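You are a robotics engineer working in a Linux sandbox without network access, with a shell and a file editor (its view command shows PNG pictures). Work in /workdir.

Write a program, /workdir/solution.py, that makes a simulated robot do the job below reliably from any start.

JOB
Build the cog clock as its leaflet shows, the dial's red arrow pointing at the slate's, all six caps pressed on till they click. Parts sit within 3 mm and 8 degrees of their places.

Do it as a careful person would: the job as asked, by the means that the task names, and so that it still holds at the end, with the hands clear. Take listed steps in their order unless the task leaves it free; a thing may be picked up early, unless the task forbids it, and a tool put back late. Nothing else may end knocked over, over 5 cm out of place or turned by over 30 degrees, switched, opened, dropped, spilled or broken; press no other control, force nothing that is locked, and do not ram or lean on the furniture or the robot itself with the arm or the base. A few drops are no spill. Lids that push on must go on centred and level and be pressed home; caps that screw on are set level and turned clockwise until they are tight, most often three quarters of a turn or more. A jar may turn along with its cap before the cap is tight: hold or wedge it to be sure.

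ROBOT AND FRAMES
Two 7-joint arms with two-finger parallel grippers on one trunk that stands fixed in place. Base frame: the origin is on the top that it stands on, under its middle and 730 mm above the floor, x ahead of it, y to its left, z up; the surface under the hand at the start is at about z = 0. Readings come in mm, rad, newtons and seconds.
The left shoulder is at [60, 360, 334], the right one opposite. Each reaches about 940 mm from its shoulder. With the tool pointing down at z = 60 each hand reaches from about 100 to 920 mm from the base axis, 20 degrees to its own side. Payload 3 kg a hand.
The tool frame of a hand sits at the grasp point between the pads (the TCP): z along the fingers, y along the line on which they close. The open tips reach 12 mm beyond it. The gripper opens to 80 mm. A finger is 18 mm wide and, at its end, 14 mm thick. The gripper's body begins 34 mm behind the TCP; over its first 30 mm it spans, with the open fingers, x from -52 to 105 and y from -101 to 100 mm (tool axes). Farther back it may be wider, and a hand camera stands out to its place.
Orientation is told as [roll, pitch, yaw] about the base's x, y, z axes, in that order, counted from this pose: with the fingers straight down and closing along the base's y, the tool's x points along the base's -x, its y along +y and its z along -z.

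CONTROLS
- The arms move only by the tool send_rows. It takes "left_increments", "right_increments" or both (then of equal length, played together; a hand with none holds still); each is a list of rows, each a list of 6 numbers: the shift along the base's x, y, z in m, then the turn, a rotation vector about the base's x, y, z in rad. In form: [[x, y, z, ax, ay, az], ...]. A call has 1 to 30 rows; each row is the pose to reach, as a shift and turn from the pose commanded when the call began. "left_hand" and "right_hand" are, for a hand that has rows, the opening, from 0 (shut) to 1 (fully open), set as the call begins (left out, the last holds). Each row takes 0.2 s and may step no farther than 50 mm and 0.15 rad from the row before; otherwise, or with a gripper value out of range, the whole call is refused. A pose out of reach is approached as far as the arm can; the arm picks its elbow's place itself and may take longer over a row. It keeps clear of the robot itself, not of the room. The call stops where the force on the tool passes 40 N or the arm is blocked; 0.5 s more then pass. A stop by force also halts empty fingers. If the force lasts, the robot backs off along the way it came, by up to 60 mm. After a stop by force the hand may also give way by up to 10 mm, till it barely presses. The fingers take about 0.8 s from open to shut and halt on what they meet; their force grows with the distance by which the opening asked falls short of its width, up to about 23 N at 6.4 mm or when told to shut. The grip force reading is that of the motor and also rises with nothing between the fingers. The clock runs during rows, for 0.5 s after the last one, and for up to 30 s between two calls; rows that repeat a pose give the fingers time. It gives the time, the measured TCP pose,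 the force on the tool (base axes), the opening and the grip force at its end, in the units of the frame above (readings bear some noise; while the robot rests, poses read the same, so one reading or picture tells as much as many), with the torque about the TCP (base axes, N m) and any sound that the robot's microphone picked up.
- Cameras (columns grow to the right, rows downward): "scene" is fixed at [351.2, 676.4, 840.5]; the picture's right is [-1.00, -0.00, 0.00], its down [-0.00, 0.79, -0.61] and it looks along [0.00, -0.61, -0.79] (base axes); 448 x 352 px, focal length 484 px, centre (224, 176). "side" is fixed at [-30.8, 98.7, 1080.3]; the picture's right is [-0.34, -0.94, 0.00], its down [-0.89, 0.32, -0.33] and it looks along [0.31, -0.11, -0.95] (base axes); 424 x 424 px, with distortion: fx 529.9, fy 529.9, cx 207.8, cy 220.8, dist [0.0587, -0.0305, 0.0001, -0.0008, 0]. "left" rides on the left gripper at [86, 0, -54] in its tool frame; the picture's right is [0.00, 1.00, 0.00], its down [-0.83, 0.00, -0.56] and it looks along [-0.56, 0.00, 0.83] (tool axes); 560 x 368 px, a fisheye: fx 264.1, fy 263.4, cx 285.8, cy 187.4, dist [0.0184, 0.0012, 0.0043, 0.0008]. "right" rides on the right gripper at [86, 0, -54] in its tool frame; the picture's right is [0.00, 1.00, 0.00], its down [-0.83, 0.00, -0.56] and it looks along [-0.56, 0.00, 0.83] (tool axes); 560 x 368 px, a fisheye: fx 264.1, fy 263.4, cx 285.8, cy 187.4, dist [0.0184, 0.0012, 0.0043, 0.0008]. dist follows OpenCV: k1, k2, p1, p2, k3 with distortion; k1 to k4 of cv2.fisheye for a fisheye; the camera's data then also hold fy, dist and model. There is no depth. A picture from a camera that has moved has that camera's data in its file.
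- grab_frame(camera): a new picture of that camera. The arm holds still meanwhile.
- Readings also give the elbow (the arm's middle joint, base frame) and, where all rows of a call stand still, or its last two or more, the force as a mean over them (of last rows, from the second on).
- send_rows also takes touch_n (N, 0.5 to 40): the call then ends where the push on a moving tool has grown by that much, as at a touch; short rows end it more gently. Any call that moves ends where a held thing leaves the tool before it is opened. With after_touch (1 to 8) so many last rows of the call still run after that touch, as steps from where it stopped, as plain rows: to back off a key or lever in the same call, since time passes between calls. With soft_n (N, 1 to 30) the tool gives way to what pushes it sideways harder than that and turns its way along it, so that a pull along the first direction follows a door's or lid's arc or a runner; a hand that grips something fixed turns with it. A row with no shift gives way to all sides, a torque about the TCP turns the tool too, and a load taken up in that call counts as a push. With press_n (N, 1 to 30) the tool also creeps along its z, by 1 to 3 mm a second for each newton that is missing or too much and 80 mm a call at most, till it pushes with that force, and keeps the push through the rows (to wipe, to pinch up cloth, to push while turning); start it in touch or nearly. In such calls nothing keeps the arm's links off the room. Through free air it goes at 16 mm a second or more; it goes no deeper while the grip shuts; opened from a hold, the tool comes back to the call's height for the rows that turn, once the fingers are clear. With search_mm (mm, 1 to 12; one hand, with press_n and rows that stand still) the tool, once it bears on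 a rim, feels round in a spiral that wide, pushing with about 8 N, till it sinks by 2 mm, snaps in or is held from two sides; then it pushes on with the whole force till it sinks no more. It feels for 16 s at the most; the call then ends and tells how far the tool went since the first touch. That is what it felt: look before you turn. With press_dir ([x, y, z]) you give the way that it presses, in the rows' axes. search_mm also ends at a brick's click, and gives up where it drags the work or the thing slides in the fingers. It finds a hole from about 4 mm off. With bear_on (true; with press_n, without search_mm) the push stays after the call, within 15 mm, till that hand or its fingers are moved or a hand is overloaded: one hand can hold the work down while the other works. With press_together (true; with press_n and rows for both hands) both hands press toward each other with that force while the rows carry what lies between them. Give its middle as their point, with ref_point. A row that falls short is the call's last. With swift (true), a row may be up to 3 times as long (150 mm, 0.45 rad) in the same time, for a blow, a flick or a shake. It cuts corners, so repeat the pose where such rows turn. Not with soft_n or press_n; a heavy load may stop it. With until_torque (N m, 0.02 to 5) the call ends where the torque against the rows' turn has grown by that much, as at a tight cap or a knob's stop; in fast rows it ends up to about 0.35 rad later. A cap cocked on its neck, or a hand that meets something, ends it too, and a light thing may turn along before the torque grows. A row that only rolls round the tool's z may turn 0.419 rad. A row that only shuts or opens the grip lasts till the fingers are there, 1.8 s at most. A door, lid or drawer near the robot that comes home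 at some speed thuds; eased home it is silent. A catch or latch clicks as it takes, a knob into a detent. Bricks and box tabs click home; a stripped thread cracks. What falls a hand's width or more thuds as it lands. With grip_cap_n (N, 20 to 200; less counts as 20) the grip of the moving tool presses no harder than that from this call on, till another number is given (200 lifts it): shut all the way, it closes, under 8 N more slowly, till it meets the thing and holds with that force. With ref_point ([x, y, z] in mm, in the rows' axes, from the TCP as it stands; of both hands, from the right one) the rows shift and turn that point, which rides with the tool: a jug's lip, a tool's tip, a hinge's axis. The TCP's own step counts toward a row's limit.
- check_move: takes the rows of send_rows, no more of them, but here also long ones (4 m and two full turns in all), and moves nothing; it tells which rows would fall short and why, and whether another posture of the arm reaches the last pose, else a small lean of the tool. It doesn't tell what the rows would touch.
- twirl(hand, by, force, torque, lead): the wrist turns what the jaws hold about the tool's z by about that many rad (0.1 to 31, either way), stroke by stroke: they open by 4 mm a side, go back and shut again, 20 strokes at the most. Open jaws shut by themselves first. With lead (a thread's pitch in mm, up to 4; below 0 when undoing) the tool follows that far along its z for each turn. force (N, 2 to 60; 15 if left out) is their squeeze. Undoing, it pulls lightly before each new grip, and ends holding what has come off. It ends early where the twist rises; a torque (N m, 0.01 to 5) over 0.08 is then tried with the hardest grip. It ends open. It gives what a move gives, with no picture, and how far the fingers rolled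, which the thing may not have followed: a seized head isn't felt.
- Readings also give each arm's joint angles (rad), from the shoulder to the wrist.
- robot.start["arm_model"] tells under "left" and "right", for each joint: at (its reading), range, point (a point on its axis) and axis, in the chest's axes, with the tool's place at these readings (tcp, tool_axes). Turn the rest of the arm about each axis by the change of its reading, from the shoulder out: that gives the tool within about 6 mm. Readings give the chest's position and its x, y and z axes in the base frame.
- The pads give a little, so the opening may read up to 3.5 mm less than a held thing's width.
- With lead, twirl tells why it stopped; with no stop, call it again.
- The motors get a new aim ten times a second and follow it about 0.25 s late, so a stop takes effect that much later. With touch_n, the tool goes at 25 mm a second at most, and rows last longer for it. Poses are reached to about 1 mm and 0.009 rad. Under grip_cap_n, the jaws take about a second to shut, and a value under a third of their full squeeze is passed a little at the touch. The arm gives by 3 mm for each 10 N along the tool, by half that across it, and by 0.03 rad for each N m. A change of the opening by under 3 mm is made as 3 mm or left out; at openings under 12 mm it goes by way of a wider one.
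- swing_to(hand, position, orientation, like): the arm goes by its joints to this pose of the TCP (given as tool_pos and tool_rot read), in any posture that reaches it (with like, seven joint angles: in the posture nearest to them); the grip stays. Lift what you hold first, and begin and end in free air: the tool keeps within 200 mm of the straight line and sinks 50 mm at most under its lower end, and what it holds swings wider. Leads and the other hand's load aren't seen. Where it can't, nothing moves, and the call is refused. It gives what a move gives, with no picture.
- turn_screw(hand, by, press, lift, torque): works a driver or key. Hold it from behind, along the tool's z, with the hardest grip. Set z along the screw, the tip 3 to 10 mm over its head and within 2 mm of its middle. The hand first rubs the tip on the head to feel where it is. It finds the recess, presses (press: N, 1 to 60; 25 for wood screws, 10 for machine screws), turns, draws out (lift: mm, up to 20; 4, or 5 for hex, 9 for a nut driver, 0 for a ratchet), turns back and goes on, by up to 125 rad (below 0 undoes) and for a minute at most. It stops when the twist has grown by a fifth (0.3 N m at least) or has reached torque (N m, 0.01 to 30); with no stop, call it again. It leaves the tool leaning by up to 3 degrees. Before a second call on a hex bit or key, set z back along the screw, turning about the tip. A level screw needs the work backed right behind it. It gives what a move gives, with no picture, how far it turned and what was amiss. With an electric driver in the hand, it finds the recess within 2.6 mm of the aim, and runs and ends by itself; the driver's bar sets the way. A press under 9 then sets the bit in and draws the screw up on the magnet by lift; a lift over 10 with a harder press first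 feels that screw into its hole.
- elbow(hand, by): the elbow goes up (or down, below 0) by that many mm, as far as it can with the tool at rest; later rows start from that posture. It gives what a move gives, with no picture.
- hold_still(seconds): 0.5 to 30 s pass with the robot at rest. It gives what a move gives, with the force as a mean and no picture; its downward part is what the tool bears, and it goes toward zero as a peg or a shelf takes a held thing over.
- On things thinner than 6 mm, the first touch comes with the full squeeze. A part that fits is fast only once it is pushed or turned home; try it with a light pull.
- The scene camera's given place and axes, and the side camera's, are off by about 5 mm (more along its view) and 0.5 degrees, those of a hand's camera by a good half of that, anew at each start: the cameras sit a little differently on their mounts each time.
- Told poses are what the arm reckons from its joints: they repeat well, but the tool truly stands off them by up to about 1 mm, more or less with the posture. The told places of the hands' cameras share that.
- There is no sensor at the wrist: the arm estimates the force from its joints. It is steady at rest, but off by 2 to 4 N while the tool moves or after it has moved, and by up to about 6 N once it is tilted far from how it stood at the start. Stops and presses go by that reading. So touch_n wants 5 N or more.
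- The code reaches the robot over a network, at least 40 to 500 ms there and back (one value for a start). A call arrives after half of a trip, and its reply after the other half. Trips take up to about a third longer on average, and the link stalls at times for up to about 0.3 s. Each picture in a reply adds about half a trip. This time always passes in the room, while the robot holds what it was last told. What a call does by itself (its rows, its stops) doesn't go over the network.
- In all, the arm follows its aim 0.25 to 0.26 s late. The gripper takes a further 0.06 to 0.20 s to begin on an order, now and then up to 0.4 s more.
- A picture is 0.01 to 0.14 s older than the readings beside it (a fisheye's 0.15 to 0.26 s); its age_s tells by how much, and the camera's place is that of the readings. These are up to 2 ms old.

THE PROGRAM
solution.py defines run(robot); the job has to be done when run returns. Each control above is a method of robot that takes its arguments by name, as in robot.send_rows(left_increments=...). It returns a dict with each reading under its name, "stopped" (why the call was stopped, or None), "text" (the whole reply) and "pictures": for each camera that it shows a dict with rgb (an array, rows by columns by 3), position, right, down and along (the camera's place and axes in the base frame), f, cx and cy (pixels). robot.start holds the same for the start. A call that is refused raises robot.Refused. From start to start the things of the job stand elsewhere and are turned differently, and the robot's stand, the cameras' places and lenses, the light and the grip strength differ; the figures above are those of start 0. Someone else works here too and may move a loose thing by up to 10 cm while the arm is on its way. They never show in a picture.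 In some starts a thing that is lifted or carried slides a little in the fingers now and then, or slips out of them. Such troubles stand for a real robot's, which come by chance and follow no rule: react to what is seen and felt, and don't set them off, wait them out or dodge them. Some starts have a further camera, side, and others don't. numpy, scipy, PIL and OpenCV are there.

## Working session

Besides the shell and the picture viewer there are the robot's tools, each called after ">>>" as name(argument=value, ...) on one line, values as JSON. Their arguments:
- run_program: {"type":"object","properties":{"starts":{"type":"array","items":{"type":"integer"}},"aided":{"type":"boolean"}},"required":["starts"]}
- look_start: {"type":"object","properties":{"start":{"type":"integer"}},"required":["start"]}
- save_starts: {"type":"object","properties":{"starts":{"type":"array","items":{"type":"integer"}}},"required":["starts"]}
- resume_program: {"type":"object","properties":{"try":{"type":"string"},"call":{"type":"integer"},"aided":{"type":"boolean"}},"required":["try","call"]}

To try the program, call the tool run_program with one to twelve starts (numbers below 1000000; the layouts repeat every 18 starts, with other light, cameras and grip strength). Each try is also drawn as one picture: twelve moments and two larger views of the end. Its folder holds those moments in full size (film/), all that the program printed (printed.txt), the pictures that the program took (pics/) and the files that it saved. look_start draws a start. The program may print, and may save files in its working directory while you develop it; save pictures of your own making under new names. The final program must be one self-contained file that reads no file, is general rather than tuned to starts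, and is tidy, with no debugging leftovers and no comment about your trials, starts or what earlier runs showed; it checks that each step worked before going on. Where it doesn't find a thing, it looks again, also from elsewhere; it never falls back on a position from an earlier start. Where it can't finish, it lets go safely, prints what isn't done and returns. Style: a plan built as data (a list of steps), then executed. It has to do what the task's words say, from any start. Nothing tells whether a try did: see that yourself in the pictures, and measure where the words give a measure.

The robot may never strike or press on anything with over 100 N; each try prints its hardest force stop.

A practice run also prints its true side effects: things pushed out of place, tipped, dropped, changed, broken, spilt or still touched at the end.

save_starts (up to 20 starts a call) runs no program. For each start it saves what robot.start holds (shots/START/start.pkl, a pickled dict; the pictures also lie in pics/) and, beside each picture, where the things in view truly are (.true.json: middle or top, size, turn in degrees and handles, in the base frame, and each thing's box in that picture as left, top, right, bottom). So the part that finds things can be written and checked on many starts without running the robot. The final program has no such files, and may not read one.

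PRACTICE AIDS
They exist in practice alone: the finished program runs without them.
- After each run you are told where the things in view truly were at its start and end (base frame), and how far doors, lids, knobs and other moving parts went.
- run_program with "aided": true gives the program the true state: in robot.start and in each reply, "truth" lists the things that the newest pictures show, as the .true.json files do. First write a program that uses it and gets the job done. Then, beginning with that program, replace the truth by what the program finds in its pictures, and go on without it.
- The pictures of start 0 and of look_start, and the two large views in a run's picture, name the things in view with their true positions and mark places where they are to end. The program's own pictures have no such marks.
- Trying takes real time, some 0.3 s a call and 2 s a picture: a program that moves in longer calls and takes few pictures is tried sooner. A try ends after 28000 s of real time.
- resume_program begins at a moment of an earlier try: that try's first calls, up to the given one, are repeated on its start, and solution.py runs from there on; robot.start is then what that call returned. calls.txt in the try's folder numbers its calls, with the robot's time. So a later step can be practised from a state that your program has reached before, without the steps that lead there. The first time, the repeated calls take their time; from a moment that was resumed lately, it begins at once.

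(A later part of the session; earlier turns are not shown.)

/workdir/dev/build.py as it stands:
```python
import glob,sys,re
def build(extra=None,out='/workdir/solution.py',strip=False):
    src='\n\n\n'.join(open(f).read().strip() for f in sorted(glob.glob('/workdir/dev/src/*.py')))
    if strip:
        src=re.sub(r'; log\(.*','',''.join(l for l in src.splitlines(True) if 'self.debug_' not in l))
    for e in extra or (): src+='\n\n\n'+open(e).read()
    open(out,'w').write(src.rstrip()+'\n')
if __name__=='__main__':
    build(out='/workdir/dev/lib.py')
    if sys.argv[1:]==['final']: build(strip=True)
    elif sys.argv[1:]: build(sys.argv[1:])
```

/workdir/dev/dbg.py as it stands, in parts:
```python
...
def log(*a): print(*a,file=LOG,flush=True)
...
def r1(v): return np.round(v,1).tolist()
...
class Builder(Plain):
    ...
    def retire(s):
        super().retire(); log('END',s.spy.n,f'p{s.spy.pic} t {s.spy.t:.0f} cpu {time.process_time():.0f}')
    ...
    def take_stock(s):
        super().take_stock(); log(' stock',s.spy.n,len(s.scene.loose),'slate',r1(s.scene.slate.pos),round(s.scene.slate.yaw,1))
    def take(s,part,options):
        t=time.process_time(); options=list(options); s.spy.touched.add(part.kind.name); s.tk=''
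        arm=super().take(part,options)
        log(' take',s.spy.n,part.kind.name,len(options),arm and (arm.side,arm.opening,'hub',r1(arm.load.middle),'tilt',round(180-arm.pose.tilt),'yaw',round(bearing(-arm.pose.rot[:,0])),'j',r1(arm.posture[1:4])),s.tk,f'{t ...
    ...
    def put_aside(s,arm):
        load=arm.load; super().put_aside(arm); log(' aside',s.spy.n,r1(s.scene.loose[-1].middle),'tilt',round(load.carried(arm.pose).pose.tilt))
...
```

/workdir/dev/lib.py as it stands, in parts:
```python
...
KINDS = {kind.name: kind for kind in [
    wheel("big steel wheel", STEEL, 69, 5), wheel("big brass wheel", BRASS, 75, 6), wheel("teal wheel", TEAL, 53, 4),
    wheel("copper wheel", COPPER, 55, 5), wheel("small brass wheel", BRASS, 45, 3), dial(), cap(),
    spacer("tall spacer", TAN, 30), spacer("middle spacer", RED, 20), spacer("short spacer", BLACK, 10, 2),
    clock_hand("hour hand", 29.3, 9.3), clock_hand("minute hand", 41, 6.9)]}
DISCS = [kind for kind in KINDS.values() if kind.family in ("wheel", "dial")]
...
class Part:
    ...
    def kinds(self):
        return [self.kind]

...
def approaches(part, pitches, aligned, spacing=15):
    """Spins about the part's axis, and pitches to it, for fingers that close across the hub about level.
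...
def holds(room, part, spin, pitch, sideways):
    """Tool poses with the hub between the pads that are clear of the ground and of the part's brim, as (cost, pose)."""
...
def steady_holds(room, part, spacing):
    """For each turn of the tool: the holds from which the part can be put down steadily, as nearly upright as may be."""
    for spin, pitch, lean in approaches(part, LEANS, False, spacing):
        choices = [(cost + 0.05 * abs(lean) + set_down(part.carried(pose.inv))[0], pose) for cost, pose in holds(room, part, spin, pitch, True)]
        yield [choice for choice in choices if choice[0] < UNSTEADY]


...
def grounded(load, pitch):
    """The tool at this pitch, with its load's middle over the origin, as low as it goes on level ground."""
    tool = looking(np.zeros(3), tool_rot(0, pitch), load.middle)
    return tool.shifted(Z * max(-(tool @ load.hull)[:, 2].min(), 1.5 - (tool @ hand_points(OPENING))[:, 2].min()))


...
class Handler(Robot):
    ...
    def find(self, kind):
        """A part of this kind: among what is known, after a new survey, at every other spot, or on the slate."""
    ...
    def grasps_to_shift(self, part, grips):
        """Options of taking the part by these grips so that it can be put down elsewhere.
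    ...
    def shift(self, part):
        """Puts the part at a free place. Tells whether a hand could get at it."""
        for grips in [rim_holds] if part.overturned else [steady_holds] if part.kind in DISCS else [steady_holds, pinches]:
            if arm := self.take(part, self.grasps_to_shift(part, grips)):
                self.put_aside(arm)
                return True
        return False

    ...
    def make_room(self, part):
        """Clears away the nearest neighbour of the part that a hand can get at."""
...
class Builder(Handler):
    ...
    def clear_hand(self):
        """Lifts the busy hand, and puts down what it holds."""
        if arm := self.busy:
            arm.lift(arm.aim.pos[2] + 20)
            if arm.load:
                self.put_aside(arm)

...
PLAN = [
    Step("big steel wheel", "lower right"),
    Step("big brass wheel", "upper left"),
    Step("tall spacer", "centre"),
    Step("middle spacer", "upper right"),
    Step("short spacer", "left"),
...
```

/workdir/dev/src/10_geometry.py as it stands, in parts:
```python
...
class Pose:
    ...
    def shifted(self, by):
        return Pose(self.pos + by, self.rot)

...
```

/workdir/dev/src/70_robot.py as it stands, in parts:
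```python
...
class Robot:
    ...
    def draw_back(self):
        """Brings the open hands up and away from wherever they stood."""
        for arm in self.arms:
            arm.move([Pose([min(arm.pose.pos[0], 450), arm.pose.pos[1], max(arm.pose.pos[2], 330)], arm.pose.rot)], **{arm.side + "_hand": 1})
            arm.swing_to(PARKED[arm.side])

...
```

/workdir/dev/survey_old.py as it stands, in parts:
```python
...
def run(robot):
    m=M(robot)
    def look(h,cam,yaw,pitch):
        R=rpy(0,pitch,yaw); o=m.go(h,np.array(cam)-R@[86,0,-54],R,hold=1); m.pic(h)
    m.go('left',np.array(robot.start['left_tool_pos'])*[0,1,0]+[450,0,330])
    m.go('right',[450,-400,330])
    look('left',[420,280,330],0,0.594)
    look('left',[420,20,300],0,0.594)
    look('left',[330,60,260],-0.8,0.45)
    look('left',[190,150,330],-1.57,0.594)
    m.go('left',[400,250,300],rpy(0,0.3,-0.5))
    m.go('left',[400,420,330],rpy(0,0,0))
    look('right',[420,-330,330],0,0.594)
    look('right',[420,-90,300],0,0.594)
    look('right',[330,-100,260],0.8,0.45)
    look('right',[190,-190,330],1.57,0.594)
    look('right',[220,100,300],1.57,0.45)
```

```bash
cd /workdir && sed -i '1i from contextlib import suppress' dev/src/10_geometry.py && cat > dev/x_flip.py <<'EOF'
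def run(robot):
    b=Builder(robot); b.step=PLAN[0]; b.draw_back(); b.take_stock(); sc=b.scene; G=globals(); real=set_down
    odd=robot.start['left_tool_pos'][0]; names=['dial','big brass wheel','teal wheel'] if sc.slate.pos[1]>-25 else ['small brass wheel','big steel wheel','dial']
    def leaning(room,part,spacing):
        for spin,pitch,lean in approaches(part,(-34,-30,-22),False,spacing):
            yield [(cost+5*(lean+34),pose) for cost,pose in holds(room,part,spin,pitch,True)]
    for name in names:
        try:
            part=b.find(KINDS[name]); arm=b.take(part,b.grasps_to_shift(part,leaning))
            G['set_down']=lambda load:(0,grounded(load,88).shifted(14*Z))
            b.put_aside(arm)
        except (Trouble,Stuck) as e: log('TROUBLE flip',e); G['set_down']=real; b.clear_hand()
        G['set_down']=real
    b.take_stock(); log([(s.kinds[0].name,r1(s.middle)) for s in sc.loose if s.kinds[0] in DISCS]); log([(t['name'],t['centre'],t['tilt']) for t in b.spy.truth if 'wheel' in t['name'] or 'dial' in t['name']])
    for name in names:
        log('STEP',b.spy.n,name)
        for _ in range(4):
            try:
                part=b.find(KINDS[name])
                if not part.overturned: break
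                if not b.shift(part): b.make_room(part)
            except Trouble as e: log('TROUBLE',e); b.clear_hand()
            except Stuck as e: log('STUCK',e); break
    b.retire()
EOF
python dev/build.py dev/dbg.py dev/x_flip.py
```

```text
(no output)
```

>>> run_program(starts=[16,14], aided=true)

```text
start 16: the program ran to its end; ended at 821 s after 696 calls; force stops 0; side effects: none; picture: runs/034_start16/film.png
truly, at the start (base frame, mm): slate plaque middle [365.0, 0.0, 52.0], turned -90.0 degrees; big brass wheel middle [525.0, 315.0, 17.0], turned 86.0 degrees; copper wheel middle [397.0, 298.0, 18.0], turned -34.0 degrees; short spacer middle [306.0, 165.0, 17.0], turned -23.0 degrees; big steel wheel middle [475.0, -289.0, 18.0], turned -5.0 degrees; teal wheel middle [437.0, -179.0, 18.0], turned 147.0 degrees; short spacer middle [152.0, 198.0, 5.0], turned -173.0 degrees; small brass wheel middle [333.0, 223.0, 18.0], turned -90.0 degrees; middle spacer middle [141.0, 233.0, 10.0], turned 43.0 degrees; tall spacer middle [176.0, 337.0, 15.0], turned 57.0 degrees; clock dial middle [328.0, -332.0, 18.0], turned 129.0 degrees; hour hand middle [118.0, -21.0, 5.0], turned 128.0 degrees; minute hand middle [99.0, -118.0, 5.0], turned 168.0 degrees; pearl cap middle [203.0, 186.0, 18.0], turned -170.0 degrees; pearl cap middle [173.0, -138.0, 6.0], turned 169.0 degrees; pearl cap middle [237.0, 220.0, 18.0], turned -90.0 degrees
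truly, at the end (base frame, mm): slate plaque middle [365.0, 0.0, 52.0], turned -90.0 degrees; big brass wheel middle [489.0, 489.0, 6.0], turned 84.0 degrees; copper wheel middle [397.0, 298.0, 18.0], turned -34.0 degrees; short spacer middle [306.0, 165.0, 17.0], turned -23.0 degrees; big steel wheel middle [475.0, -289.0, 18.0], turned -5.0 degrees; teal wheel middle [373.0, -473.0, 6.0], turned -90.0 degrees; short spacer middle [152.0, 198.0, 5.0], turned -173.0 degrees; small brass wheel middle [333.0, 223.0, 18.0], turned -90.0 degrees; middle spacer middle [64.0, 190.0, 10.0], turned 40.0 degrees; tall spacer middle [176.0, 337.0, 15.0], turned 57.0 degrees; clock dial middle [328.0, -265.0, 18.0], turned 94.0 degrees; hour hand middle [118.0, -21.0, 5.0], turned 128.0 degrees; minute hand middle [99.0, -118.0, 5.0], turned 168.0 degrees; pearl cap middle [203.0, 186.0, 18.0], turned -170.0 degrees; pearl cap middle [173.0, -138.0, 6.0], turned 169.0 degrees; pearl cap middle [237.0, 220.0, 18.0], turned -90.0 degrees

start 14: the program ran to its end; ended at 942 s after 748 calls; force stops 0; side effects: none; picture: runs/034_start14/film.png
truly, at the start (base frame, mm): slate plaque middle [365.0, -50.0, 52.0], turned -90.0 degrees; big brass wheel middle [329.0, 142.0, 18.0], turned 49.0 degrees; copper wheel middle [475.0, 158.0, 18.0], turned 64.0 degrees; short spacer middle [251.0, 189.0, 17.0], turned -179.0 degrees; big steel wheel middle [489.0, -385.0, 18.0], turned 74.0 degrees; teal wheel middle [433.0, -224.0, 18.0], turned 37.0 degrees; short spacer middle [177.0, 210.0, 8.0], turned -88.0 degrees; small brass wheel middle [499.0, -15.0, 18.0], turned 72.0 degrees; middle spacer middle [282.0, 330.0, 10.0], turned -108.0 degrees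; tall spacer middle [164.0, 300.0, 8.0], turned 88.0 degrees; clock dial middle [335.0, -342.0, 18.0], turned -90.0 degrees; hour hand middle [187.0, -69.0, 16.0], turned -89.0 degrees; minute hand middle [326.0, -467.0, 5.0], turned 172.0 degrees; pearl cap middle [226.0, 61.0, 18.0], turned 10.0 degrees; pearl cap middle [204.0, -168.0, 18.0], turned 23.0 degrees; pearl cap middle [227.0, 132.0, 18.0], turned -58.0 degrees
truly, at the end (base frame, mm): slate plaque middle [365.0, -50.0, 52.0], turned -90.0 degrees; big brass wheel middle [329.0, 142.0, 18.0], turned 49.0 degrees; copper wheel middle [478.0, 239.0, 18.0], turned 70.0 degrees; short spacer middle [251.0, 189.0, 17.0], turned -179.0 degrees; big steel wheel middle [357.0, -541.0, 6.0], turned -35.0 degrees; teal wheel middle [433.0, -224.0, 18.0], turned 37.0 degrees; short spacer middle [177.0, 210.0, 8.0], turned -88.0 degrees; small brass wheel middle [455.0, -501.0, 6.0], turned -135.0 degrees; middle spacer middle [282.0, 330.0, 10.0], turned -108.0 degrees; tall spacer middle [164.0, 300.0, 8.0], turned 88.0 degrees; clock dial middle [331.0, -282.0, 18.0], turned 171.0 degrees; hour hand middle [187.0, -69.0, 16.0], turned -89.0 degrees; minute hand middle [326.0, -467.0, 5.0], turned 172.0 degrees; pearl cap middle [226.0, 61.0, 18.0], turned 10.0 degrees; pearl cap middle [204.0, -168.0, 18.0], turned 23.0 degrees; pearl cap middle [227.0, 132.0, 18.0], turned -58.0 degrees
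```

```bash
cd /workdir && for s in 16 14; do echo == $s; cut -c1-230 runs/034_start$s/log.txt | grep -v "# .* check" | head -70; done
```

```text
== 16
 stock 36 18 slate [365.9, -1.6, 24.0] -89.8
 examine 45 p11 [328.9, -336.1, 17.0] 10 -> ('dial', [328.4, -333.3, 18.0], 'e[0.4, -1.3, 0.0] tilt 0/0 ey 0.5') 1s
 take 57 dial 72 ('right', 15.2, 'hub', [8.4, 0.0, 12.0], 'tilt', 34, 'yaw', 145, 'j', [0.1, 0.0, 2.8]) p12 sh0.61 d[-1.0, 0.3] 2s
  # 65 send_rows {} [330.1, -302.3, 86.7] F [-0.7, -2.1, 2.4] w 35.1 the arm was blocked (hand on something outside) 
 aside 65 [333.1, -254.2, 47.8] tilt 122
 examine 84 p14 [524.9, 314.5, 5.0] 10 -> ('big brass wheel', [526.2, 314.1, 16.6], 'e[1.2, -0.9, -0.4] tilt 17/17 ey 0.2') 3s
 take 96 big brass wheel 72 ('left', 15.2, 'hub', [7.8, 0.0, 11.6], 'tilt', 36, 'yaw', -48, 'j', [0.4, 0.1, 2.4]) p15 sh0.56 d[-0.6, -0.3] 2s
TROUBLE flip there is no place to put the big brass wheel down
 aside 102 [490.2, 486.1, 11.5] tilt 9
 examine 122 p17 [436.4, -179.8, 17.0] 10 -> ('teal wheel', [437.0, -180.5, 18.0], 'e[0.0, -1.5, 0.0] tilt 0/0 ey 0.3') 2s
 take 134 teal wheel 67 ('right', 14.8, 'hub', [7.8, -0.0, 13.2], 'tilt', 34, 'yaw', 87, 'j', [0.3, 0.1, 2.6]) p18 sh0.57 d[-0.7, 0.0] 2s
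TROUBLE flip there is no place to put the teal wheel down
 aside 142 [373.7, -473.1, 6.3] tilt 0
 stock 197 19 slate [366.0, -1.5, 24.0] -89.7
[('big brass wheel', [488.4, 486.4, 5.0]), ('small brass wheel', [333.2, 221.9, 17.0]), ('teal wheel', [375.3, -476.0, 5.0]), ('big steel wheel', [474.7, -291.7, 17.0]), ('copper wheel', [394.9, 298.1, 17.0])]
[('big brass wheel', [489.0, 489.0, 6.0], 0), ('copper wheel', [397.0, 298.0, 18.0], 0), ('big steel wheel', [475.0, -289.0, 18.0], 0), ('teal wheel', [373.0, -473.0, 6.0], 0), ('small brass wheel', [333.0, 223.0, 18.0], 0), ('clo
STEP 197 dial
 stock 252 19 slate [365.8, -1.4, 24.0] -89.8
 stock 306 20 slate [366.0, -1.5, 24.0] -89.7
 examine 332 p47 [202.5, 186.5, 17.0] 10 -> ('cap', [204.0, 184.4, 18.0], 'e[1.1, -1.6, 0.0] tilt 0/0 ey 0.0') 2s
 examine 356 p49 [237.4, 220.6, 17.0] 10 -> ('cap', [237.9, 218.1, 18.0], 'e[1.0, -1.9, 0.0] tilt 0/0 ey 0.0') 2s
 examine 375 p51 [152.6, 197.5, 5.0] 10 -> ('short spacer', [152.5, 196.2, 5.0], 'e[0.6, -1.8, 0.0] tilt 0/0 ey 0.0') 4s
 examine 385 p53 [333.2, 221.9, 17.0] 10 -> ('small brass wheel', [333.4, 221.6, 18.0], 'e[0.5, -1.4, 0.0] tilt 0/0 ey 0.6') 2s
 examine 395 p55 [305.7, 274.9, 17.0] 10 -> ('cap', [307.7, 274.6, 18.0], 'tilt 0') 2s
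 examine 405 p57 [394.9, 294.1, 17.0] 10 -> ('copper wheel', [397.6, 296.6, 18.0], 'e[0.6, -1.4, 0.0] tilt 0/0 ey 0.3') 2s
  MOVED 412 middle spacer [141.0, 233.0, 10.0] [64.0, 190.0, 10.0] hand passed at 56.8
 examine 419 p59 [140.0, 233.4, 5.0] 10 -> None 2s
 examine 429 p61 [306.0, 163.5, 17.0] 10 -> ('short spacer', [307.0, 163.7, 17.0], 'e[1.0, -1.3, 0.0] tilt 0/0 ey 0.0') 3s
 examine 448 p63 [126.4, -18.7, 5.0] 10 -> ('hour hand', [127.2, -16.4, 4.5], 'e[0.6, -2.1, -0.5] tilt 0/0 ey 0.1') 3s
 examine 467 p65 [170.6, -140.0, 5.0] 10 -> ('cap', [174.1, -139.4, 6.0], 'e[1.2, -1.4, 0.0] tilt 180/180 ey 0.0') 2s
 examine 491 p67 [208.8, -221.9, 17.0] 10 -> ('cap', [208.8, -222.5, 18.0], 'tilt 0') 2s
 examine 506 p69 [488.4, 486.4, 5.0] 10 -> ('big brass wheel', [489.7, 487.5, 6.0], 'e[0.7, -1.5, 0.0] tilt 0/0 ey 0.8') 3s
 examine 521 p71 [104.5, -105.4, 5.0] 10 -> ('minute hand', [103.4, -103.7, 4.5], 'e[1.2, -2.2, -0.5] tilt 0/0 ey 0.7') 3s
 examine 540 p73 [174.0, 342.6, 5.0] 10 -> ('tall spacer', [176.8, 335.3, 15.0], 'e[0.9, -1.7, 0.0] tilt 0/0 ey 0.0') 2s
 examine 559 p75 [205.5, -334.7, 17.0] 10 -> ('cap', [206.4, -333.5, 18.0], 'tilt 0') 2s
 examine 573 p77 [474.7, -291.7, 17.0] 10 -> ('big steel wheel', [475.1, -290.4, 18.0], 'e[0.1, -1.4, 0.0] tilt 0/0 ey 0.3') 2s
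 examine 583 p79 [373.3, -476.0, 5.0] 10 -> ('teal wheel', [373.8, -474.7, 6.0], 'e[0.8, -1.7, -0.0] tilt 0/0 ey 0.1') 2s
 examine 593 p81 [365.7, -292.0, 17.0] 10 -> None 1s
 examine 603 p83 [288.6, -253.5, 17.0] 10 -> None 1s
 examine 613 p85 [341.7, -310.9, 17.0] 10 -> None 1s
 examine 627 p87 [408.3, -79.3, 30.0] 42 -> None 3s
 examine 641 p89 [324.3, -79.7, 30.0] 42 -> None 4s
 examine 655 p91 [408.0, -1.3, 30.0] 42 -> None 4s
 examine 665 p93 [324.0, -1.7, 30.0] 42 -> None 4s
 examine 679 p95 [407.6, 76.7, 30.0] 42 -> None 4s
 examine 689 p97 [323.6, 76.3, 30.0] 42 -> None 4s
STUCK no dial is to be found
STEP 689 big brass wheel
STEP 689 teal wheel
END 696 p97 t 821 cpu 104
== 14
 stock 36 20 slate [365.6, -49.2, 24.0] -89.8
 examine 49 p11 [501.9, -13.3, 17.0] 10 -> ('small brass wheel', [500.1, -14.5, 18.0], 'e[1.1, 0.5, 0.0] tilt 0/0 ey 0.8') 2s
 take 61 small brass wheel 64 ('right', 14.8, 'hub', [7.8, -0.0, 11.7], 'tilt', 30, 'yaw', 28, 'j', [0.6, -0.2, 2.4]) p12 sh0.57 d[0.4, -0.3] 1s
TROUBLE flip there is no place to put the small brass wheel down
  # 68 send_rows {'touch_n': 7} [453.0, -501.0, 19.9] F [-0.3, -1.1, 1.3] w 14.8 touch 
 aside 70 [454.0, -501.0, 6.1] tilt 0
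 examine 85 p14 [490.7, -385.3, 17.0] 10 -> ('big steel wheel', [489.8, -384.5, 18.0], 'e[0.8, 0.5, 0.0] tilt 0/0 ey 0.1') 2s
 take 97 big steel wheel 72 ('right', 14.8, 'hub', [8.1, 0.0, 11.4], 'tilt', 34, 'yaw', 62, 'j', [0.3, 0.1, 2.5]) p15 sh0.41 d[-0.7, -0.2] 1s
 aside 105 [452.2, -321.5, 39.9] tilt 121
 examine 120 p17 [336.6, -341.6, 17.0] 10 -> ('dial', [336.4, -342.3, 18.0], 'e[1.4, -0.3, 0.0] tilt 0/0 ey 0.0') 2s
 take 132 dial 72 ('right', 14.8, 'hub', [8.3, -0.0, 11.4], 'tilt', 34, 'yaw', 150, 'j', [0.2, 0.0, 2.7]) p18 sh0.67 d[-0.9, -0.2] 3s
 aside 140 [332.5, -302.0, 47.8] tilt 122
 stock 195 20 slate [365.5, -49.3, 24.0] -89.9
[('teal wheel', [434.4, -223.4, 17.0]), ('small brass wheel', [456.9, -499.4, 5.0]), ('big brass wheel', [329.6, 142.4, 17.0]), ('big steel wheel', [250.4, -257.8, 17.0]), ('copper wheel', [475.5, 160.7, 17.0])]
[('big brass wheel', [329.0, 142.0, 18.0], 0), ('copper wheel', [475.0, 158.0, 18.0], 0), ('big steel wheel', [248.0, -256.0, 18.0], 180), ('teal wheel', [433.0, -224.0, 18.0], 0), ('small brass wheel', [455.0, -501.0, 6.0], 0), (
STEP 195 small brass wheel
 examine 209 p29 [456.9, -499.4, 5.0] 10 -> ('small brass wheel', [455.8, -500.7, 6.0], 'e[0.7, 0.3, 0.0] tilt 0/0 ey -0.2') 1s
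STEP 209 big steel wheel
 examine 223 p31 [250.4, -257.8, 17.0] 10 -> ('big steel wheel', [249.3, -255.0, 18.0], 'e[1.3, 1.0, 0.0] tilt 180/180 ey 21.4') 1s
 take 235 big steel wheel 69 ('right', 67.2, 'hub', [2.7, 0.0, 12.4], 'tilt', 34, 'yaw', 180, 'j', [0.1, 0.0, 2.9]) p32 sh0.39 d[-0.6, -0.1] 0s
 aside 243 [352.9, -561.2, 34.2] tilt 68
 examine 253 p34 [352.9, -561.2, 34.2] 30 -> ('big steel wheel', [358.2, -540.6, 6.0], 'e[1.2, 0.4, 0.0] tilt 0/0 ey 0.6') 4s
STEP 253 dial
 stock 308 23 slate [365.5, -49.2, 24.0] -89.9
 stock 363 22 slate [365.5, -49.2, 24.0] -89.9
 examine 377 p54 [227.5, 133.4, 17.0] 10 -> ('cap', [227.6, 133.2, 18.0], 'e[0.7, 1.2, 0.0] tilt 0/0 ey 0.0') 2s
 examine 391 p56 [225.6, 62.5, 17.0] 10 -> ('cap', [226.9, 62.9, 18.0], 'e[1.0, 1.9, 0.0] tilt 0/0 ey 0.0') 2s
 examine 405 p58 [247.8, 253.2, 17.0] 10 -> ('cap', [247.3, 252.3, 18.0], 'tilt 0') 2s
 examine 419 p60 [329.6, 142.4, 17.0] 10 -> ('big brass wheel', [329.6, 143.2, 18.0], 'e[0.6, 1.2, 0.0] tilt 0/0 ey -0.4') 3s
 examine 429 p62 [252.5, 190.4, 17.0] 10 -> ('short spacer', [251.8, 190.3, 17.0], 'e[0.8, 1.3, 0.0] tilt 0/0 ey 0.0') 3s
 examine 440 p64 [177.6, 211.8, 5.0] 10 -> ('short spacer', [177.6, 211.7, 8.3], 'e[0.6, 1.8, 0.3] tilt 86/90 ey 0.0') 5s
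  MOVED 447 copper wheel [475.0, 158.0, 18.0] [478.0, 239.0, 18.0] hand passed at 62.8
 examine 454 p66 [471.5, 158.7, 17.0] 10 -> None 3s
 examine 468 p68 [163.3, 301.4, 5.0] 10 -> ('tall spacer', [164.8, 301.5, 8.0], 'e[0.8, 1.5, -0.0] tilt 90/90 ey 0.0') 2s
 examine 482 p70 [183.8, -68.8, 7.2] 10 -> ('hour hand', [180.5, -67.4, 8.4], 'e[1.3, 1.9, -0.0] tilt 44/43 ey -0.2') 4s
 examine 496 p72 [203.8, -168.3, 17.0] 10 -> ('cap', [205.0, -166.3, 18.0], 'e[1.1, 1.7, 0.0] tilt 0/0 ey 0.0') 2s
 examine 521 p74 [133.4, -184.9, 5.0] 10 -> ('cap', [134.4, -183.5, 6.0], 'tilt 0') 2s
 examine 540 p76 [434.4, -223.4, 17.0] 10 -> ('teal wheel', [433.9, -223.4, 18.0], 'e[0.9, 0.6, 0.0] tilt 0/0 ey 0.4') 2s
 examine 555 p78 [282.2, 331.9, 5.0] 10 -> ('middle spacer', [282.4, 331.3, 10.0], 'e[0.5, 1.3, 0.0] tilt 0/0 ey 0.0') 2s
 examine 574 p80 [222.6, -389.4, 17.0] 10 -> ('cap', [222.6, -387.4, 18.4], 'tilt 3') 2s
 examine 588 p82 [456.9, -499.4, 5.0] 10 -> ('small brass wheel', [455.7, -500.6, 6.0], 'e[0.7, 0.4, 0.0] tilt 0/0 ey -0.2') 2s
 examine 598 p84 [359.0, -539.6, 5.0] 10 -> ('big steel wheel', [358.3, -540.7, 6.0], 'e[1.3, 0.3, 0.0] tilt 0/0 ey 0.7') 3s
 examine 608 p86 [368.2, -307.2, 17.0] 10 -> None 2s
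 examine 618 p88 [329.9, -454.1, 5.0] 10 -> ('minute hand', [329.0, -450.8, 4.5], 'e[0.6, -0.4, -0.5] tilt 0/0 ey -0.1') 4s
 examine 628 p90 [287.8, -288.2, 17.0] 10 -> None 2s
 examine 647 p92 [551.5, 186.8, 5.0] 10 -> None 2s
 examine 666 p94 [299.4, -257.0, 17.0] 10 -> None 2s
 examine 680 p96 [323.7, -127.3, 30.0] 42 -> None 4s
 examine 694 p98 [407.7, -127.1, 30.0] 42 -> None 4s
 examine 708 p100 [323.5, -49.3, 30.0] 42 -> None 4s
 examine 718 p102 [407.5, -49.1, 30.0] 42 -> None 3s
 examine 732 p104 [323.3, 28.7, 30.0] 42 -> None 3s
 examine 742 p106 [407.3, 28.9, 30.0] 42 -> None 3s
STUCK no dial is to be found
END 748 p106 t 942 cpu 115
```

```bash
cd /workdir && ls dev dev/src && wc -l dev/src/*.py && ls runs | tail -20
```

```text
dev:
ba_slate.py
brief.py
build.py
data.py
dbg.py
draw.py
ed.py
gather.py
geo.py
hard.pkl
lib.py
mot.py
mot0.py
pics.py
recs.py
scan1.py
scan2.py
scanview.py
selfmap.py
sheet.py
src
src_018
survey_old.py
t_align.py
t_bias.py
t_conf.py
t_edge.py
t_flip.py
t_hard.py
t_ik.py
t_moves.py
t_opts.py
t_orc.py
t_p10.py
t_p11.py
t_p2.py
t_p3.py
t_p4.py
t_p5.py
t_p6.py
t_p7.py
t_p8.py
t_p9.py
t_picks.py
t_push.py
t_q.py
t_reach.py
t_rec.py
t_self.py
t_self2.py
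t_self3.py
t_self4.py
t_self5.py
t_self6.py
t_self7.py
t_shape.py
t_show.py
t_slide.py
t_spots.py
t_stand.py
t_stock.py
t_survey.py
t_terms.py
t_why.py
touch1.py
truth_tab.py
x_elbow.py
x_flip.py
x_glide.py
x_near.py
x_o2.py
x_oracle.py
x_shift.py

dev/src:
10_geometry.py
20_shapes.py
25_catalogue.py
30_vision.py
40_linkage.py
50_scene.py
55_recognition.py
60_room.py
65_grasps.py
70_robot.py
75_handler.py
80_builder.py
90_plan.py
   128 dev/src/10_geometry.py
    78 dev/src/20_shapes.py
   137 dev/src/25_catalogue.py
   290 dev/src/30_vision.py
   199 dev/src/40_linkage.py
   260 dev/src/50_scene.py
    68 dev/src/55_recognition.py
   201 dev/src/60_room.py
   126 dev/src/65_grasps.py
   130 dev/src/70_robot.py
   176 dev/src/75_handler.py
   238 dev/src/80_builder.py
    38 dev/src/90_plan.py
  2069 total
027_start9
028_start3
029_start0
029_start10
029_start5
029_start9
030_start13
030_start6
030_start7
030_start8
031_start14
031_start15
031_start16
031_start17
032_start17
033_start17
033_start8
033_start9
034_start14
034_start16
```

```bash
cd /workdir && cat dev/src/25_catalogue.py dev/src/50_scene.py
```

```text
# ---------------------------------------------------------------- the kit

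BOARD_TOP, SLATE_TOP = 12.0, 24.0
SLATE_HALF = np.array([118.0, 85.0])
BORE, DISC, BLADE = 2.8, 3.0, 1.5


@dataclass(frozen=True)
class Colour:
    """The tints that a material shows, measured from the board's: a line from dull to full, and a margin."""
    dull: tuple
    full: tuple
    margin: float
    dark: bool = False

    def likeness(self, tint):
        span = np.subtract(self.full, self.dull)
        share = np.clip((tint - self.dull) @ span / (span @ span), 0, 1)
        miss = np.linalg.norm(tint - self.dull - share[..., None] * span, axis=-1)
        return 1 / (1 + (miss / self.margin) ** 4)


BRASS = Colour((0.0, -0.3), (0.25, -1.2), 0.13)
COPPER = Colour((0.25, -0.18), (0.8, -0.55), 0.14)
TEAL = Colour((-0.6, 0.03), (-1.6, 0.1), 0.15)
RED = Colour((0.35, 0.03), (1.3, 0.0), 0.14)
TAN = Colour((0.02, -0.17), (0.2, -0.45), 0.11)
STEEL = Colour((-0.14, 0.04), (-0.22, 0.08), 0.09)
PEARL = Colour((-0.1, -0.03), (-0.2, -0.02), 0.08)
CREAM = Colour((-0.13, -0.06), (-0.17, -0.1), 0.09)
BLACK = Colour((-0.12, 0.03), (-0.24, 0.06), 0.11, dark=True)


@dataclass(frozen=True, eq=False)
class Kind:
    """A sort of part. Its frame lies in the middle of its foot, with z along the bore."""
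    name: str
    family: str
    colour: Colour
    shape: Shape
    hull: np.ndarray
    height: float
    hub: float
    period: float
    count: int = 1

    @property
    def core(self):
        return Z * self.height / 2

    @cached_property
    def reach(self):
        return np.linalg.norm(self.hull[:, :2], axis=1).max()

    @property
    def brim(self):
        """The points of the hull that stand out from the hub."""
        return self.hull[np.linalg.norm(self.hull[:, :2], axis=1) > self.hub + 0.5]


def drum(radius, low, high, spacing=3.0):
    """Points on the side of a cylinder."""
    ring = circle(radius, max(16, round(2 * np.pi * radius / spacing)))
    return np.vstack([np.c_[ring, [z] * len(ring)] for z in np.linspace(low, high, round((high - low) / spacing) + 1)])


def disc(radius):
    return np.vstack([drum(r, 0, DISC) for r in np.arange(radius, 9, -4)])


def hub(radius, height):
    return Shape().prism(circle(radius), 0, height).paint(circle(BORE, 12), height).paint(circle(BORE, 12), 0, -Z)


def wheel(name, colour, diameter, spokes):
    shape, rim, pitch = hub(8, 12), diameter / 2 - 7.5, 2 * np.pi / spokes
    for k in range(spokes):
        arc = np.linspace((k + 1) * pitch - np.arcsin(2 / rim), k * pitch + np.arcsin(2 / rim), round(rim * pitch / 4))
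        t, r = np.r_[(k + 0.5) * pitch, arc], np.r_[2 / np.sin(pitch / 2), [rim] * len(arc)]
        shape.prism(np.c_[r * np.cos(t), r * np.sin(t)], 0, DISC, convex=False)
    return Kind(name, "wheel", colour, shape, np.vstack([drum(8, 0, 12), disc(diameter / 2)]), 12, 8, 360 / spokes)


def dial():
    shape = hub(8, 12).prism(circle(44, 48), 0, DISC).paint(circle(40, 48), DISC, style=Shape.DARK_LINE)
    shape.paint([(-5.8, 13.2), (5.8, 13.2), (0, 24.5)], DISC)
    return Kind("dial", "dial", CREAM, shape, np.vstack([drum(8, 0, 12), disc(44)]), 12, 8, 360)


def spacer(name, colour, height, count=1):
    return Kind(name, "spacer", colour, hub(7.9, height), drum(8, 0, height), height, 8, 0, count)


def cap():
    shape = Shape().stack(circle(8.05), [(1, 0), (1, 7.5), (0.93, 9.2), (0.72, 10.7), (0.41, 11.6), (0.05, 12)])
    return Kind("cap", "cap", PEARL, shape.paint(circle(BORE, 12), 0, -Z), drum(8, 0, 12), 12, 8, 0, 6)


def clock_hand(name, length, width):
    blade = np.array([(-1.6, 5), (1.6, 5), (width / 2, 0.67 * length), (0, length), (-width / 2, 0.67 * length)])
    shape = hub(7.5, 9).prism(blade, 0, BLADE)
    rim = np.vstack([np.linspace(a, b, 9) for a, b in zip(blade[1:], np.roll(blade, -1, axis=0)[1:])])
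    hull = np.vstack([drum(7.5, 0, 9), *(np.c_[rim, [z] * len(rim)] for z in (0, BLADE))])
    return Kind(name, "hand", BLACK, shape, hull, 9, 7.5, 360)


KINDS = {kind.name: kind for kind in [
    wheel("big steel wheel", STEEL, 69, 5), wheel("big brass wheel", BRASS, 75, 6), wheel("teal wheel", TEAL, 53, 4),
    wheel("copper wheel", COPPER, 55, 5), wheel("small brass wheel", BRASS, 45, 3), dial(), cap(),
    spacer("tall spacer", TAN, 30), spacer("middle spacer", RED, 20), spacer("short spacer", BLACK, 10, 2),
    clock_hand("hour hand", 29.3, 9.3), clock_hand("minute hand", 41, 6.9)]}
DISCS = [kind for kind in KINDS.values() if kind.family in ("wheel", "dial")]
SMALL = [kind for kind in KINDS.values() if kind not in DISCS]

# The slate's pins: x, y and height in the slate's frame, whose y points along the red arrow.
PINS = {"centre": (0, 0, 68), "lower right": (62, -34, 20), "upper left": (-64, 30, 20),
        "right": (78, 17, 30), "left": (-76, -24, 30), "upper right": (50, 52, 40)}


def rounded(half, radius):
    corner = circle(radius, 16)
    return np.vstack([corner[np.arange(4 * k, 4 * k + 5) % 16] + (np.array(half) - radius) * sign
                      for k, sign in enumerate([(1, 1), (-1, 1), (-1, -1), (1, -1)])])


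def slate_shape():
    shape = Shape(3.0).paint(rounded((111.1, 78.15), 9), 0, style=Shape.LIGHT_LINE).paint([(-8.5, 62.3), (0, 77.5), (8.5, 62.3)], 0)
    for x, y, height in PINS.values():
        for u in circle(2.5, 16):
            faces = [turn(Z, half) @ [*unit(u), 0] for half in (-11.25, 11.25)]
            shape.edge([x + u[0], y + u[1], 3], [x + u[0], y + u[1], height - 5], *faces, Shape.SMOOTH)
    return shape


SLATE = slate_shape()


# ---------------------------------------------------------------- finding things

LEAFLET_LEAN, LEAFLET_TOP = 63.0, 270.0
POST = [(solid, Pose()) for solid in [
    Shape().prism(circle(52, 12), 0, 60).solids[0], Solid.box([-130, -34, 60], [78, 34, 145]), Solid.box([-28, -28, 60], [28, 28, 600])]]
PEDESTALS = [(Shape().prism(outline, 0, top).solids[0], Pose([60, y, 0])) for y in (360, -360) for outline, top in [
    (circle(70, 12), 420), ([(-160, -62), (5, -94), (25, -60), (25, 60), (5, 94), (-160, 62)], 22),
    ([(-150, -58), (0, -70), (0, 70), (-150, 58)], 120)]]
ROBOT_BLOCKERS = POST + PEDESTALS


class Grid:
    """A level raster of cells about a pose."""

    def __init__(self, frame, low, high, cell):
        self.frame, self.cell = frame, cell
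        self.xs, self.ys = (np.arange(a, b, cell) for a, b in zip(low, high))
        self.points = frame @ np.dstack([*np.meshgrid(self.xs, self.ys, indexing="ij"), np.zeros((len(self.xs), len(self.ys)))])

    def at_height(self, z):
        return self.points * [1, 1, 0] + np.multiply.outer(z, Z)

    def near(self, point, radius):
        return np.linalg.norm((self.points - point)[..., :2], axis=-1) < radius


def rectified(view, points):
    """The tint and light that a view shows at points, and a weight that grows with its sharpness there."""
    pixels, offset = view.project(points), view.pose.pos - points
    sharpness = np.maximum(2e4 * offset[..., 2] / np.linalg.norm(offset, axis=-1) ** 3, 0)
    seen = (sample(np.float32(view.unhidden()), pixels) > 0.99) & view.in_frame(pixels)
    return sample(np.float32(np.dstack([view.tint, view.light])), pixels), seen * sharpness ** 4


def blend(layers):
    """The weighted mean of layers of values; 0 where none has weight."""
    return sum(np.atleast_3d(values) * weight[..., None] for values, weight in layers) / (sum(weight for _, weight in layers)[..., None] + 1e-20)


def standing_out(colours, usable, step):
    """How each cell differs from those around it. Edges that run along the raster, as the board's do, don't count."""
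    known, contrasts = np.where(usable[..., None], colours, np.float32(np.nan)), []
    for axis in (0, 1):
        row = np.sort(np.stack([np.roll(known, k * step, axis) for k in range(-5, 6)], axis=-1))
        middle = np.maximum(np.isfinite(row).sum(axis=-1, keepdims=True) - 1, 0) // 2
        change = np.nan_to_num(known - np.take_along_axis(row, middle, -1)[..., 0])
        contrasts.append(np.dstack([change[..., :2] / 0.085, change[..., 2] / np.where(change[..., 2] > 0, 0.25, 0.7)]))
    first = np.linalg.norm(contrasts[0], axis=2) < np.linalg.norm(contrasts[1], axis=2)
    return np.clip(np.where(first[..., None], *contrasts), -3, 3)


def rim_match(kind, tint, usable, cell):
    """For each cell of a raster: how well the rim of a wheel or dial around it shows, with none of its colour beyond."""
    size = int(55 / cell)
    r = cell * np.hypot(*np.ogrid[-size:size + 1, -size:size + 1]) - kind.reach
    ring, halo = np.abs(r + 5) < 2, np.abs(r - 5) < 2
    return cv2.filter2D(np.float32(usable * kind.colour.likeness(tint)), -1, np.float32(ring / ring.sum() - 0.8 * halo / halo.sum()))


def arrow_redness(slate, views):
    """How red the views show the reddest spot about where the arrow of a slate at this pose would be."""
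    points = Grid(slate, (-14, 58), (15, 80), 1.0).points
    return cv2.blur(np.float32(blend([rectified(view, points) for view in views])[..., 0]), (5, 5)).max()


def largest(mask):
    _, labels, stats, _ = cv2.connectedComponentsWithStats(np.uint8(mask))
    return labels == 1 + stats[1:, cv2.CC_STAT_AREA].argmax() if len(stats) > 1 else mask


def rectangle_distance(pose, half, points):
    """How far points lie outside a level rectangle; below 0 inside it."""
    beyond = np.abs((pose.inv @ points)[..., :2]) - half
    return np.linalg.norm(np.maximum(beyond, 0), axis=-1) + np.minimum(beyond.max(axis=-1), 0)


@dataclass(eq=False)
class Spot:
    """Something that has not been seen from close by: the kinds that it may be, the room it takes, and how far off it may lie."""
    kinds: list
    middle: np.ndarray
    hull: np.ndarray
    weight: float
    spread: int = 10


@dataclass(eq=False)
class Part:
    """A part whose kind and pose are known."""
    kind: Kind
    pose: Pose
    weight = 1.0

    @property
    def kinds(self):
        return [self.kind]

    @property
    def middle(self):
        return self.pose @ self.kind.core

    @property
    def hull(self):
        return self.pose @ self.kind.hull

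    @property
    def overturned(self):
        """Whether it is a wheel or dial that stands on its hub."""
        return self.kind in DISCS and self.pose.tilt > 90

    def carried(self, by):
        return Part(self.kind, by @ self.pose)

    def head_up(self):
        """A spacer is alike at both ends, so the upper one counts as its head."""
        flipped = self.kind.family == "spacer" and self.pose.tilt > 90
        return Part(self.kind, self.pose.turned(turn(self.pose.rot[:, 0], 180), self.middle)) if flipped else self


class Scene:
    """What is known of the board, the slate, the surroundings and the parts."""

    def __init__(self, views):
        self.loose, self.seated, self.slate, self.stale = [], [], None, False
        self.find_board(views)
        self.find_surroundings(views)

    @property
    def built(self):
        return [part.carried(self.slate) for part in self.seated]

    def unseated(self, kinds):
        return [kind for kind in kinds if sum(part.kind is kind for part in self.seated) < kind.count]

    def find_board(self, views):
        grid = Grid(Pose(), (-100, -800), (800, 800), 2.5)
        layers = [rectified(view, grid.at_height(BOARD_TOP)) for view in views]
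        share = blend([(np.linalg.norm(colours[..., :2], axis=2) < 0.09, weight) for colours, weight in layers])
        mask = largest(cv2.morphologyEx(np.uint8(share[..., 0] > 0.5), cv2.MORPH_OPEN, np.ones((7, 7))))
        if mask.sum() * grid.cell ** 2 < 5e4:
            raise Trouble("the board is not in sight")
        centre, size, degrees = cv2.minAreaRect(np.float32(grid.points[mask][:, :2]))
        self.board, self.board_half = Pose([*centre, BOARD_TOP], turn(Z, wrap(degrees, 90))), np.sort(size) / 2
        for axis, sign in [(0, -1), (0, 1), (1, -1), (1, 1)] * 2:
            self.fit_board_side(views, axis, sign)
        beside = (self.board_distance(grid.points) > 15) & (self.board_distance(grid.points) < 70)
        self.table_tint = np.median(blend(layers)[beside & (sum(weight for _, weight in layers) > 0)][:, :2], axis=0)

    def fit_board_side(self, views, axis, sign):
        out, side = sign * np.eye(3)[axis], Shape(6.0)
        middle, along = out * self.board_half[axis], np.eye(3)[1 - axis] * self.board_half[1 - axis]
        side.edge(middle - along, middle + along, Z, out, Shape.SMOOTH)
        ways = freedom([10 * self.board.rot @ out], [2 * Z][axis:])
        moved = self.board.inv @ Fit(side, self.board, views, ways, ROBOT_BLOCKERS).refine(6, 4, 3).pose
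        outward = (moved @ middle - middle) @ out
        self.board = self.board @ Pose(out * outward / 2, turn(Z, moved.yaw / 2))
        self.board_half[axis] += outward / 2

    def find_surroundings(self, views):
        """Measures how far the table reaches to each side, and where the leaflet stands behind the board."""
        grid = Grid(self.board, (-520, -760), (420, 760), 3.0)
        table = np.zeros(grid.points.shape[:2], bool)
        for view in views:
            green = (np.linalg.norm(view.tint - self.table_tint, axis=2) < 0.08) & view.unhidden()
            pixels = view.project(grid.at_height(0))
            table |= (sample(np.float32(green), pixels) > 0.9) & view.in_frame(pixels)
        table = cv2.morphologyEx(np.uint8(table), cv2.MORPH_OPEN, np.ones((3, 3))) > 0
        across = grid.ys[table[np.abs(grid.xs) < self.board_half[0]].mean(axis=0) > 0.3]
        along = grid.xs[table[:, np.abs(grid.ys) < self.board_half[1]].mean(axis=1) > 0.15]
        self.table_low, self.table_high = np.array([along.min(), across.min()]), np.array([along.max(), across.max()])
        behind = grid.xs - self.board_half[0]
        covered = largest((table[(behind > 75) & (behind < 120)].mean(axis=0) < 0.2)[None] & (np.abs(grid.ys) < self.board_half[1] + 60))[0]
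        feet = (table[:, covered] * np.where(behind < 75, grid.xs, 0)[:, None]).max(axis=0) + grid.cell
        slope, foot = siegelslopes(np.maximum(feet, self.board_half[0]), grid.ys[covered])
        self.leaflet = self.board @ Pose([foot, 0, -BOARD_TOP], turn(Z, -np.degrees(np.arctan(slope))))
        self.leaflet_span = grid.ys[covered].min(), grid.ys[covered].max()

    def board_distance(self, points):
        return rectangle_distance(self.board, self.board_half, points)

    def ground(self, points, margin=0.0):
        """The height of the table, the board, the slate or a seated wheel under points."""
        height = np.where(self.board_distance(points) < margin, BOARD_TOP, 0.0)
        if self.slate is not None:
            height[rectangle_distance(self.slate, SLATE_HALF, points) < margin] = SLATE_TOP
        for kind, foot in [(part.kind, self.slate @ part.pose.pos) for part in self.seated if part.kind in DISCS]:
            over = np.linalg.norm((points - foot)[..., :2], axis=-1) < kind.reach + margin
            height[over] = np.maximum(height[over], foot[2] + DISC)
        return height

    def expect(self, part, spread=10):
        """Notes that a part should have come to rest under the place where it was last."""
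        drop = Z * (self.ground(part.middle[None])[0] - part.hull[:, 2].min())
        self.loose.append(Spot([part.kind], part.middle + drop, part.hull + drop, 2.0, spread))

    def blockers(self):
        """What may hide the edges of a part."""
        found = [(Solid.box([*-self.board_half + 1, -BOARD_TOP], [*self.board_half - 1, -1]), self.board), *ROBOT_BLOCKERS]
        if self.slate is not None:
            found.append((Solid.box([*-SLATE_HALF + 3, -12], [*SLATE_HALF - 3, -1]), self.slate))
        return found + [(solid, part.pose) for part in self.built for solid in part.kind.shape.solids]

    def find_slate(self, views):
        """Finds the slate anywhere on the board. Tells whether it was found."""
        grid = Grid(self.board, -self.board_half - 160, self.board_half + 160, 3.0)
        layers = [rectified(view, grid.at_height(SLATE_TOP)) for view in views]
        image = np.float32(blend([(np.where((c[..., 1] > 0.05) & (c[..., 0] < -0.1), 1, -1), weight) for c, weight in layers])[..., 0])
        patch, tries = Grid(Pose(), (-150, -150), (151, 151), grid.cell), []
        for degrees in range(0, 180, 3):
            distance = rectangle_distance(Pose(rot=turn(Z, degrees)), SLATE_HALF, patch.points)
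            score = cv2.filter2D(image, -1, np.float32(-np.sign(distance) * (distance > -25) * (distance < 12)))
            tries.append((score.max(), degrees, grid.at_height(SLATE_TOP).reshape(-1, 3)[score.argmax()]))
        _, degrees, centre = max(tries, key=lambda t: t[0])
        poses = [Pose(centre, self.board.rot @ turn(Z, degrees + half)) for half in (0, 180)]
        pose = max(poses, key=lambda pose: arrow_redness(pose, views) + (self.slate is not None and pose.near(self.slate, 300, 90)))
        fit = Fit(SLATE, pose, views, FLAT, play=1).refine(8, 6, 4, 3, 3).judge()
        if fit.share > 0.28:
            self.slate = fit.pose
        return fit.share > 0.28

    def open_ground(self, points):
        """Which points lie on the table or the board, clear of the slate, the leaflet and the robot."""
        local, paper = (self.board.inv @ points)[..., :2], self.leaflet.inv @ points
        clear = np.all((local > self.table_low + 8) & (local < self.table_high - 8), axis=-1)
        beside = np.maximum(self.leaflet_span[0] - paper[..., 1], paper[..., 1] - self.leaflet_span[1])
        clear &= (paper[..., 0] < -3) | (beside > 10 + paper[..., 0])
        clear &= rectangle_distance(self.slate, SLATE_HALF, points) > 3
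        for solid, pose in ROBOT_BLOCKERS:
            clear &= solid.distance(pose.inv @ points) > 2
        return clear

    def spots(self, views, grid):
        """Places in the grid where something lies, each with the kinds of part that it may be."""
        points = grid.at_height(self.ground(grid.points) + 5)
        free, found = self.open_ground(points), []
        layers = [rectified(view, points) for view in views]
        tint = blend(layers)[..., :2]
        for kind in sorted(self.unseated(DISCS), key=lambda kind: -rim_match(kind, tint, free, grid.cell).max()):
            match = rim_match(kind, tint, free, grid.cell)
            centre = points.reshape(-1, 3)[match.argmax()]
            if match.max() > 0.3:
                found.append(Spot([kind], centre, kind.hull + centre - 5 * Z, 1.0))
                free &= ~grid.near(centre, kind.reach + 8)
        contrast = blend([(standing_out(colours, free & (weight > 0), round(8 / grid.cell)), weight) for colours, weight in layers])
        strength = np.linalg.norm(contrast, axis=2) * free
        count, labels = cv2.connectedComponents(np.uint8(strength > 0.8))
        for label in range(1, count):
            blob = labels == label
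            if blob.sum() * grid.cell ** 2 > 40 and strength[blob].max() > 1.1:
                core = blob & (strength >= np.median(strength[blob]))
                bright = contrast[core][:, 2].mean() > -0.3
                likeness = [kind.colour.likeness(tint[core]).mean() * (kind.colour is not (BLACK if bright else PEARL)) for kind in SMALL]
                if max(likeness) > 0.15:
                    kinds, cells = [kind for kind, like in zip(SMALL, likeness) if like > 0.7 * max(likeness)], points[blob]
                    hull = np.vstack([cells[::2] + Z * (z - 5) for z in np.arange(max(kind.height for kind in kinds), 0, -8)])
                    weight = max(likeness) * min(1, len(cells) * grid.cell ** 2 / 150)
                    found.append(Spot(kinds, points[core].mean(axis=0), hull, weight))
        return found
```

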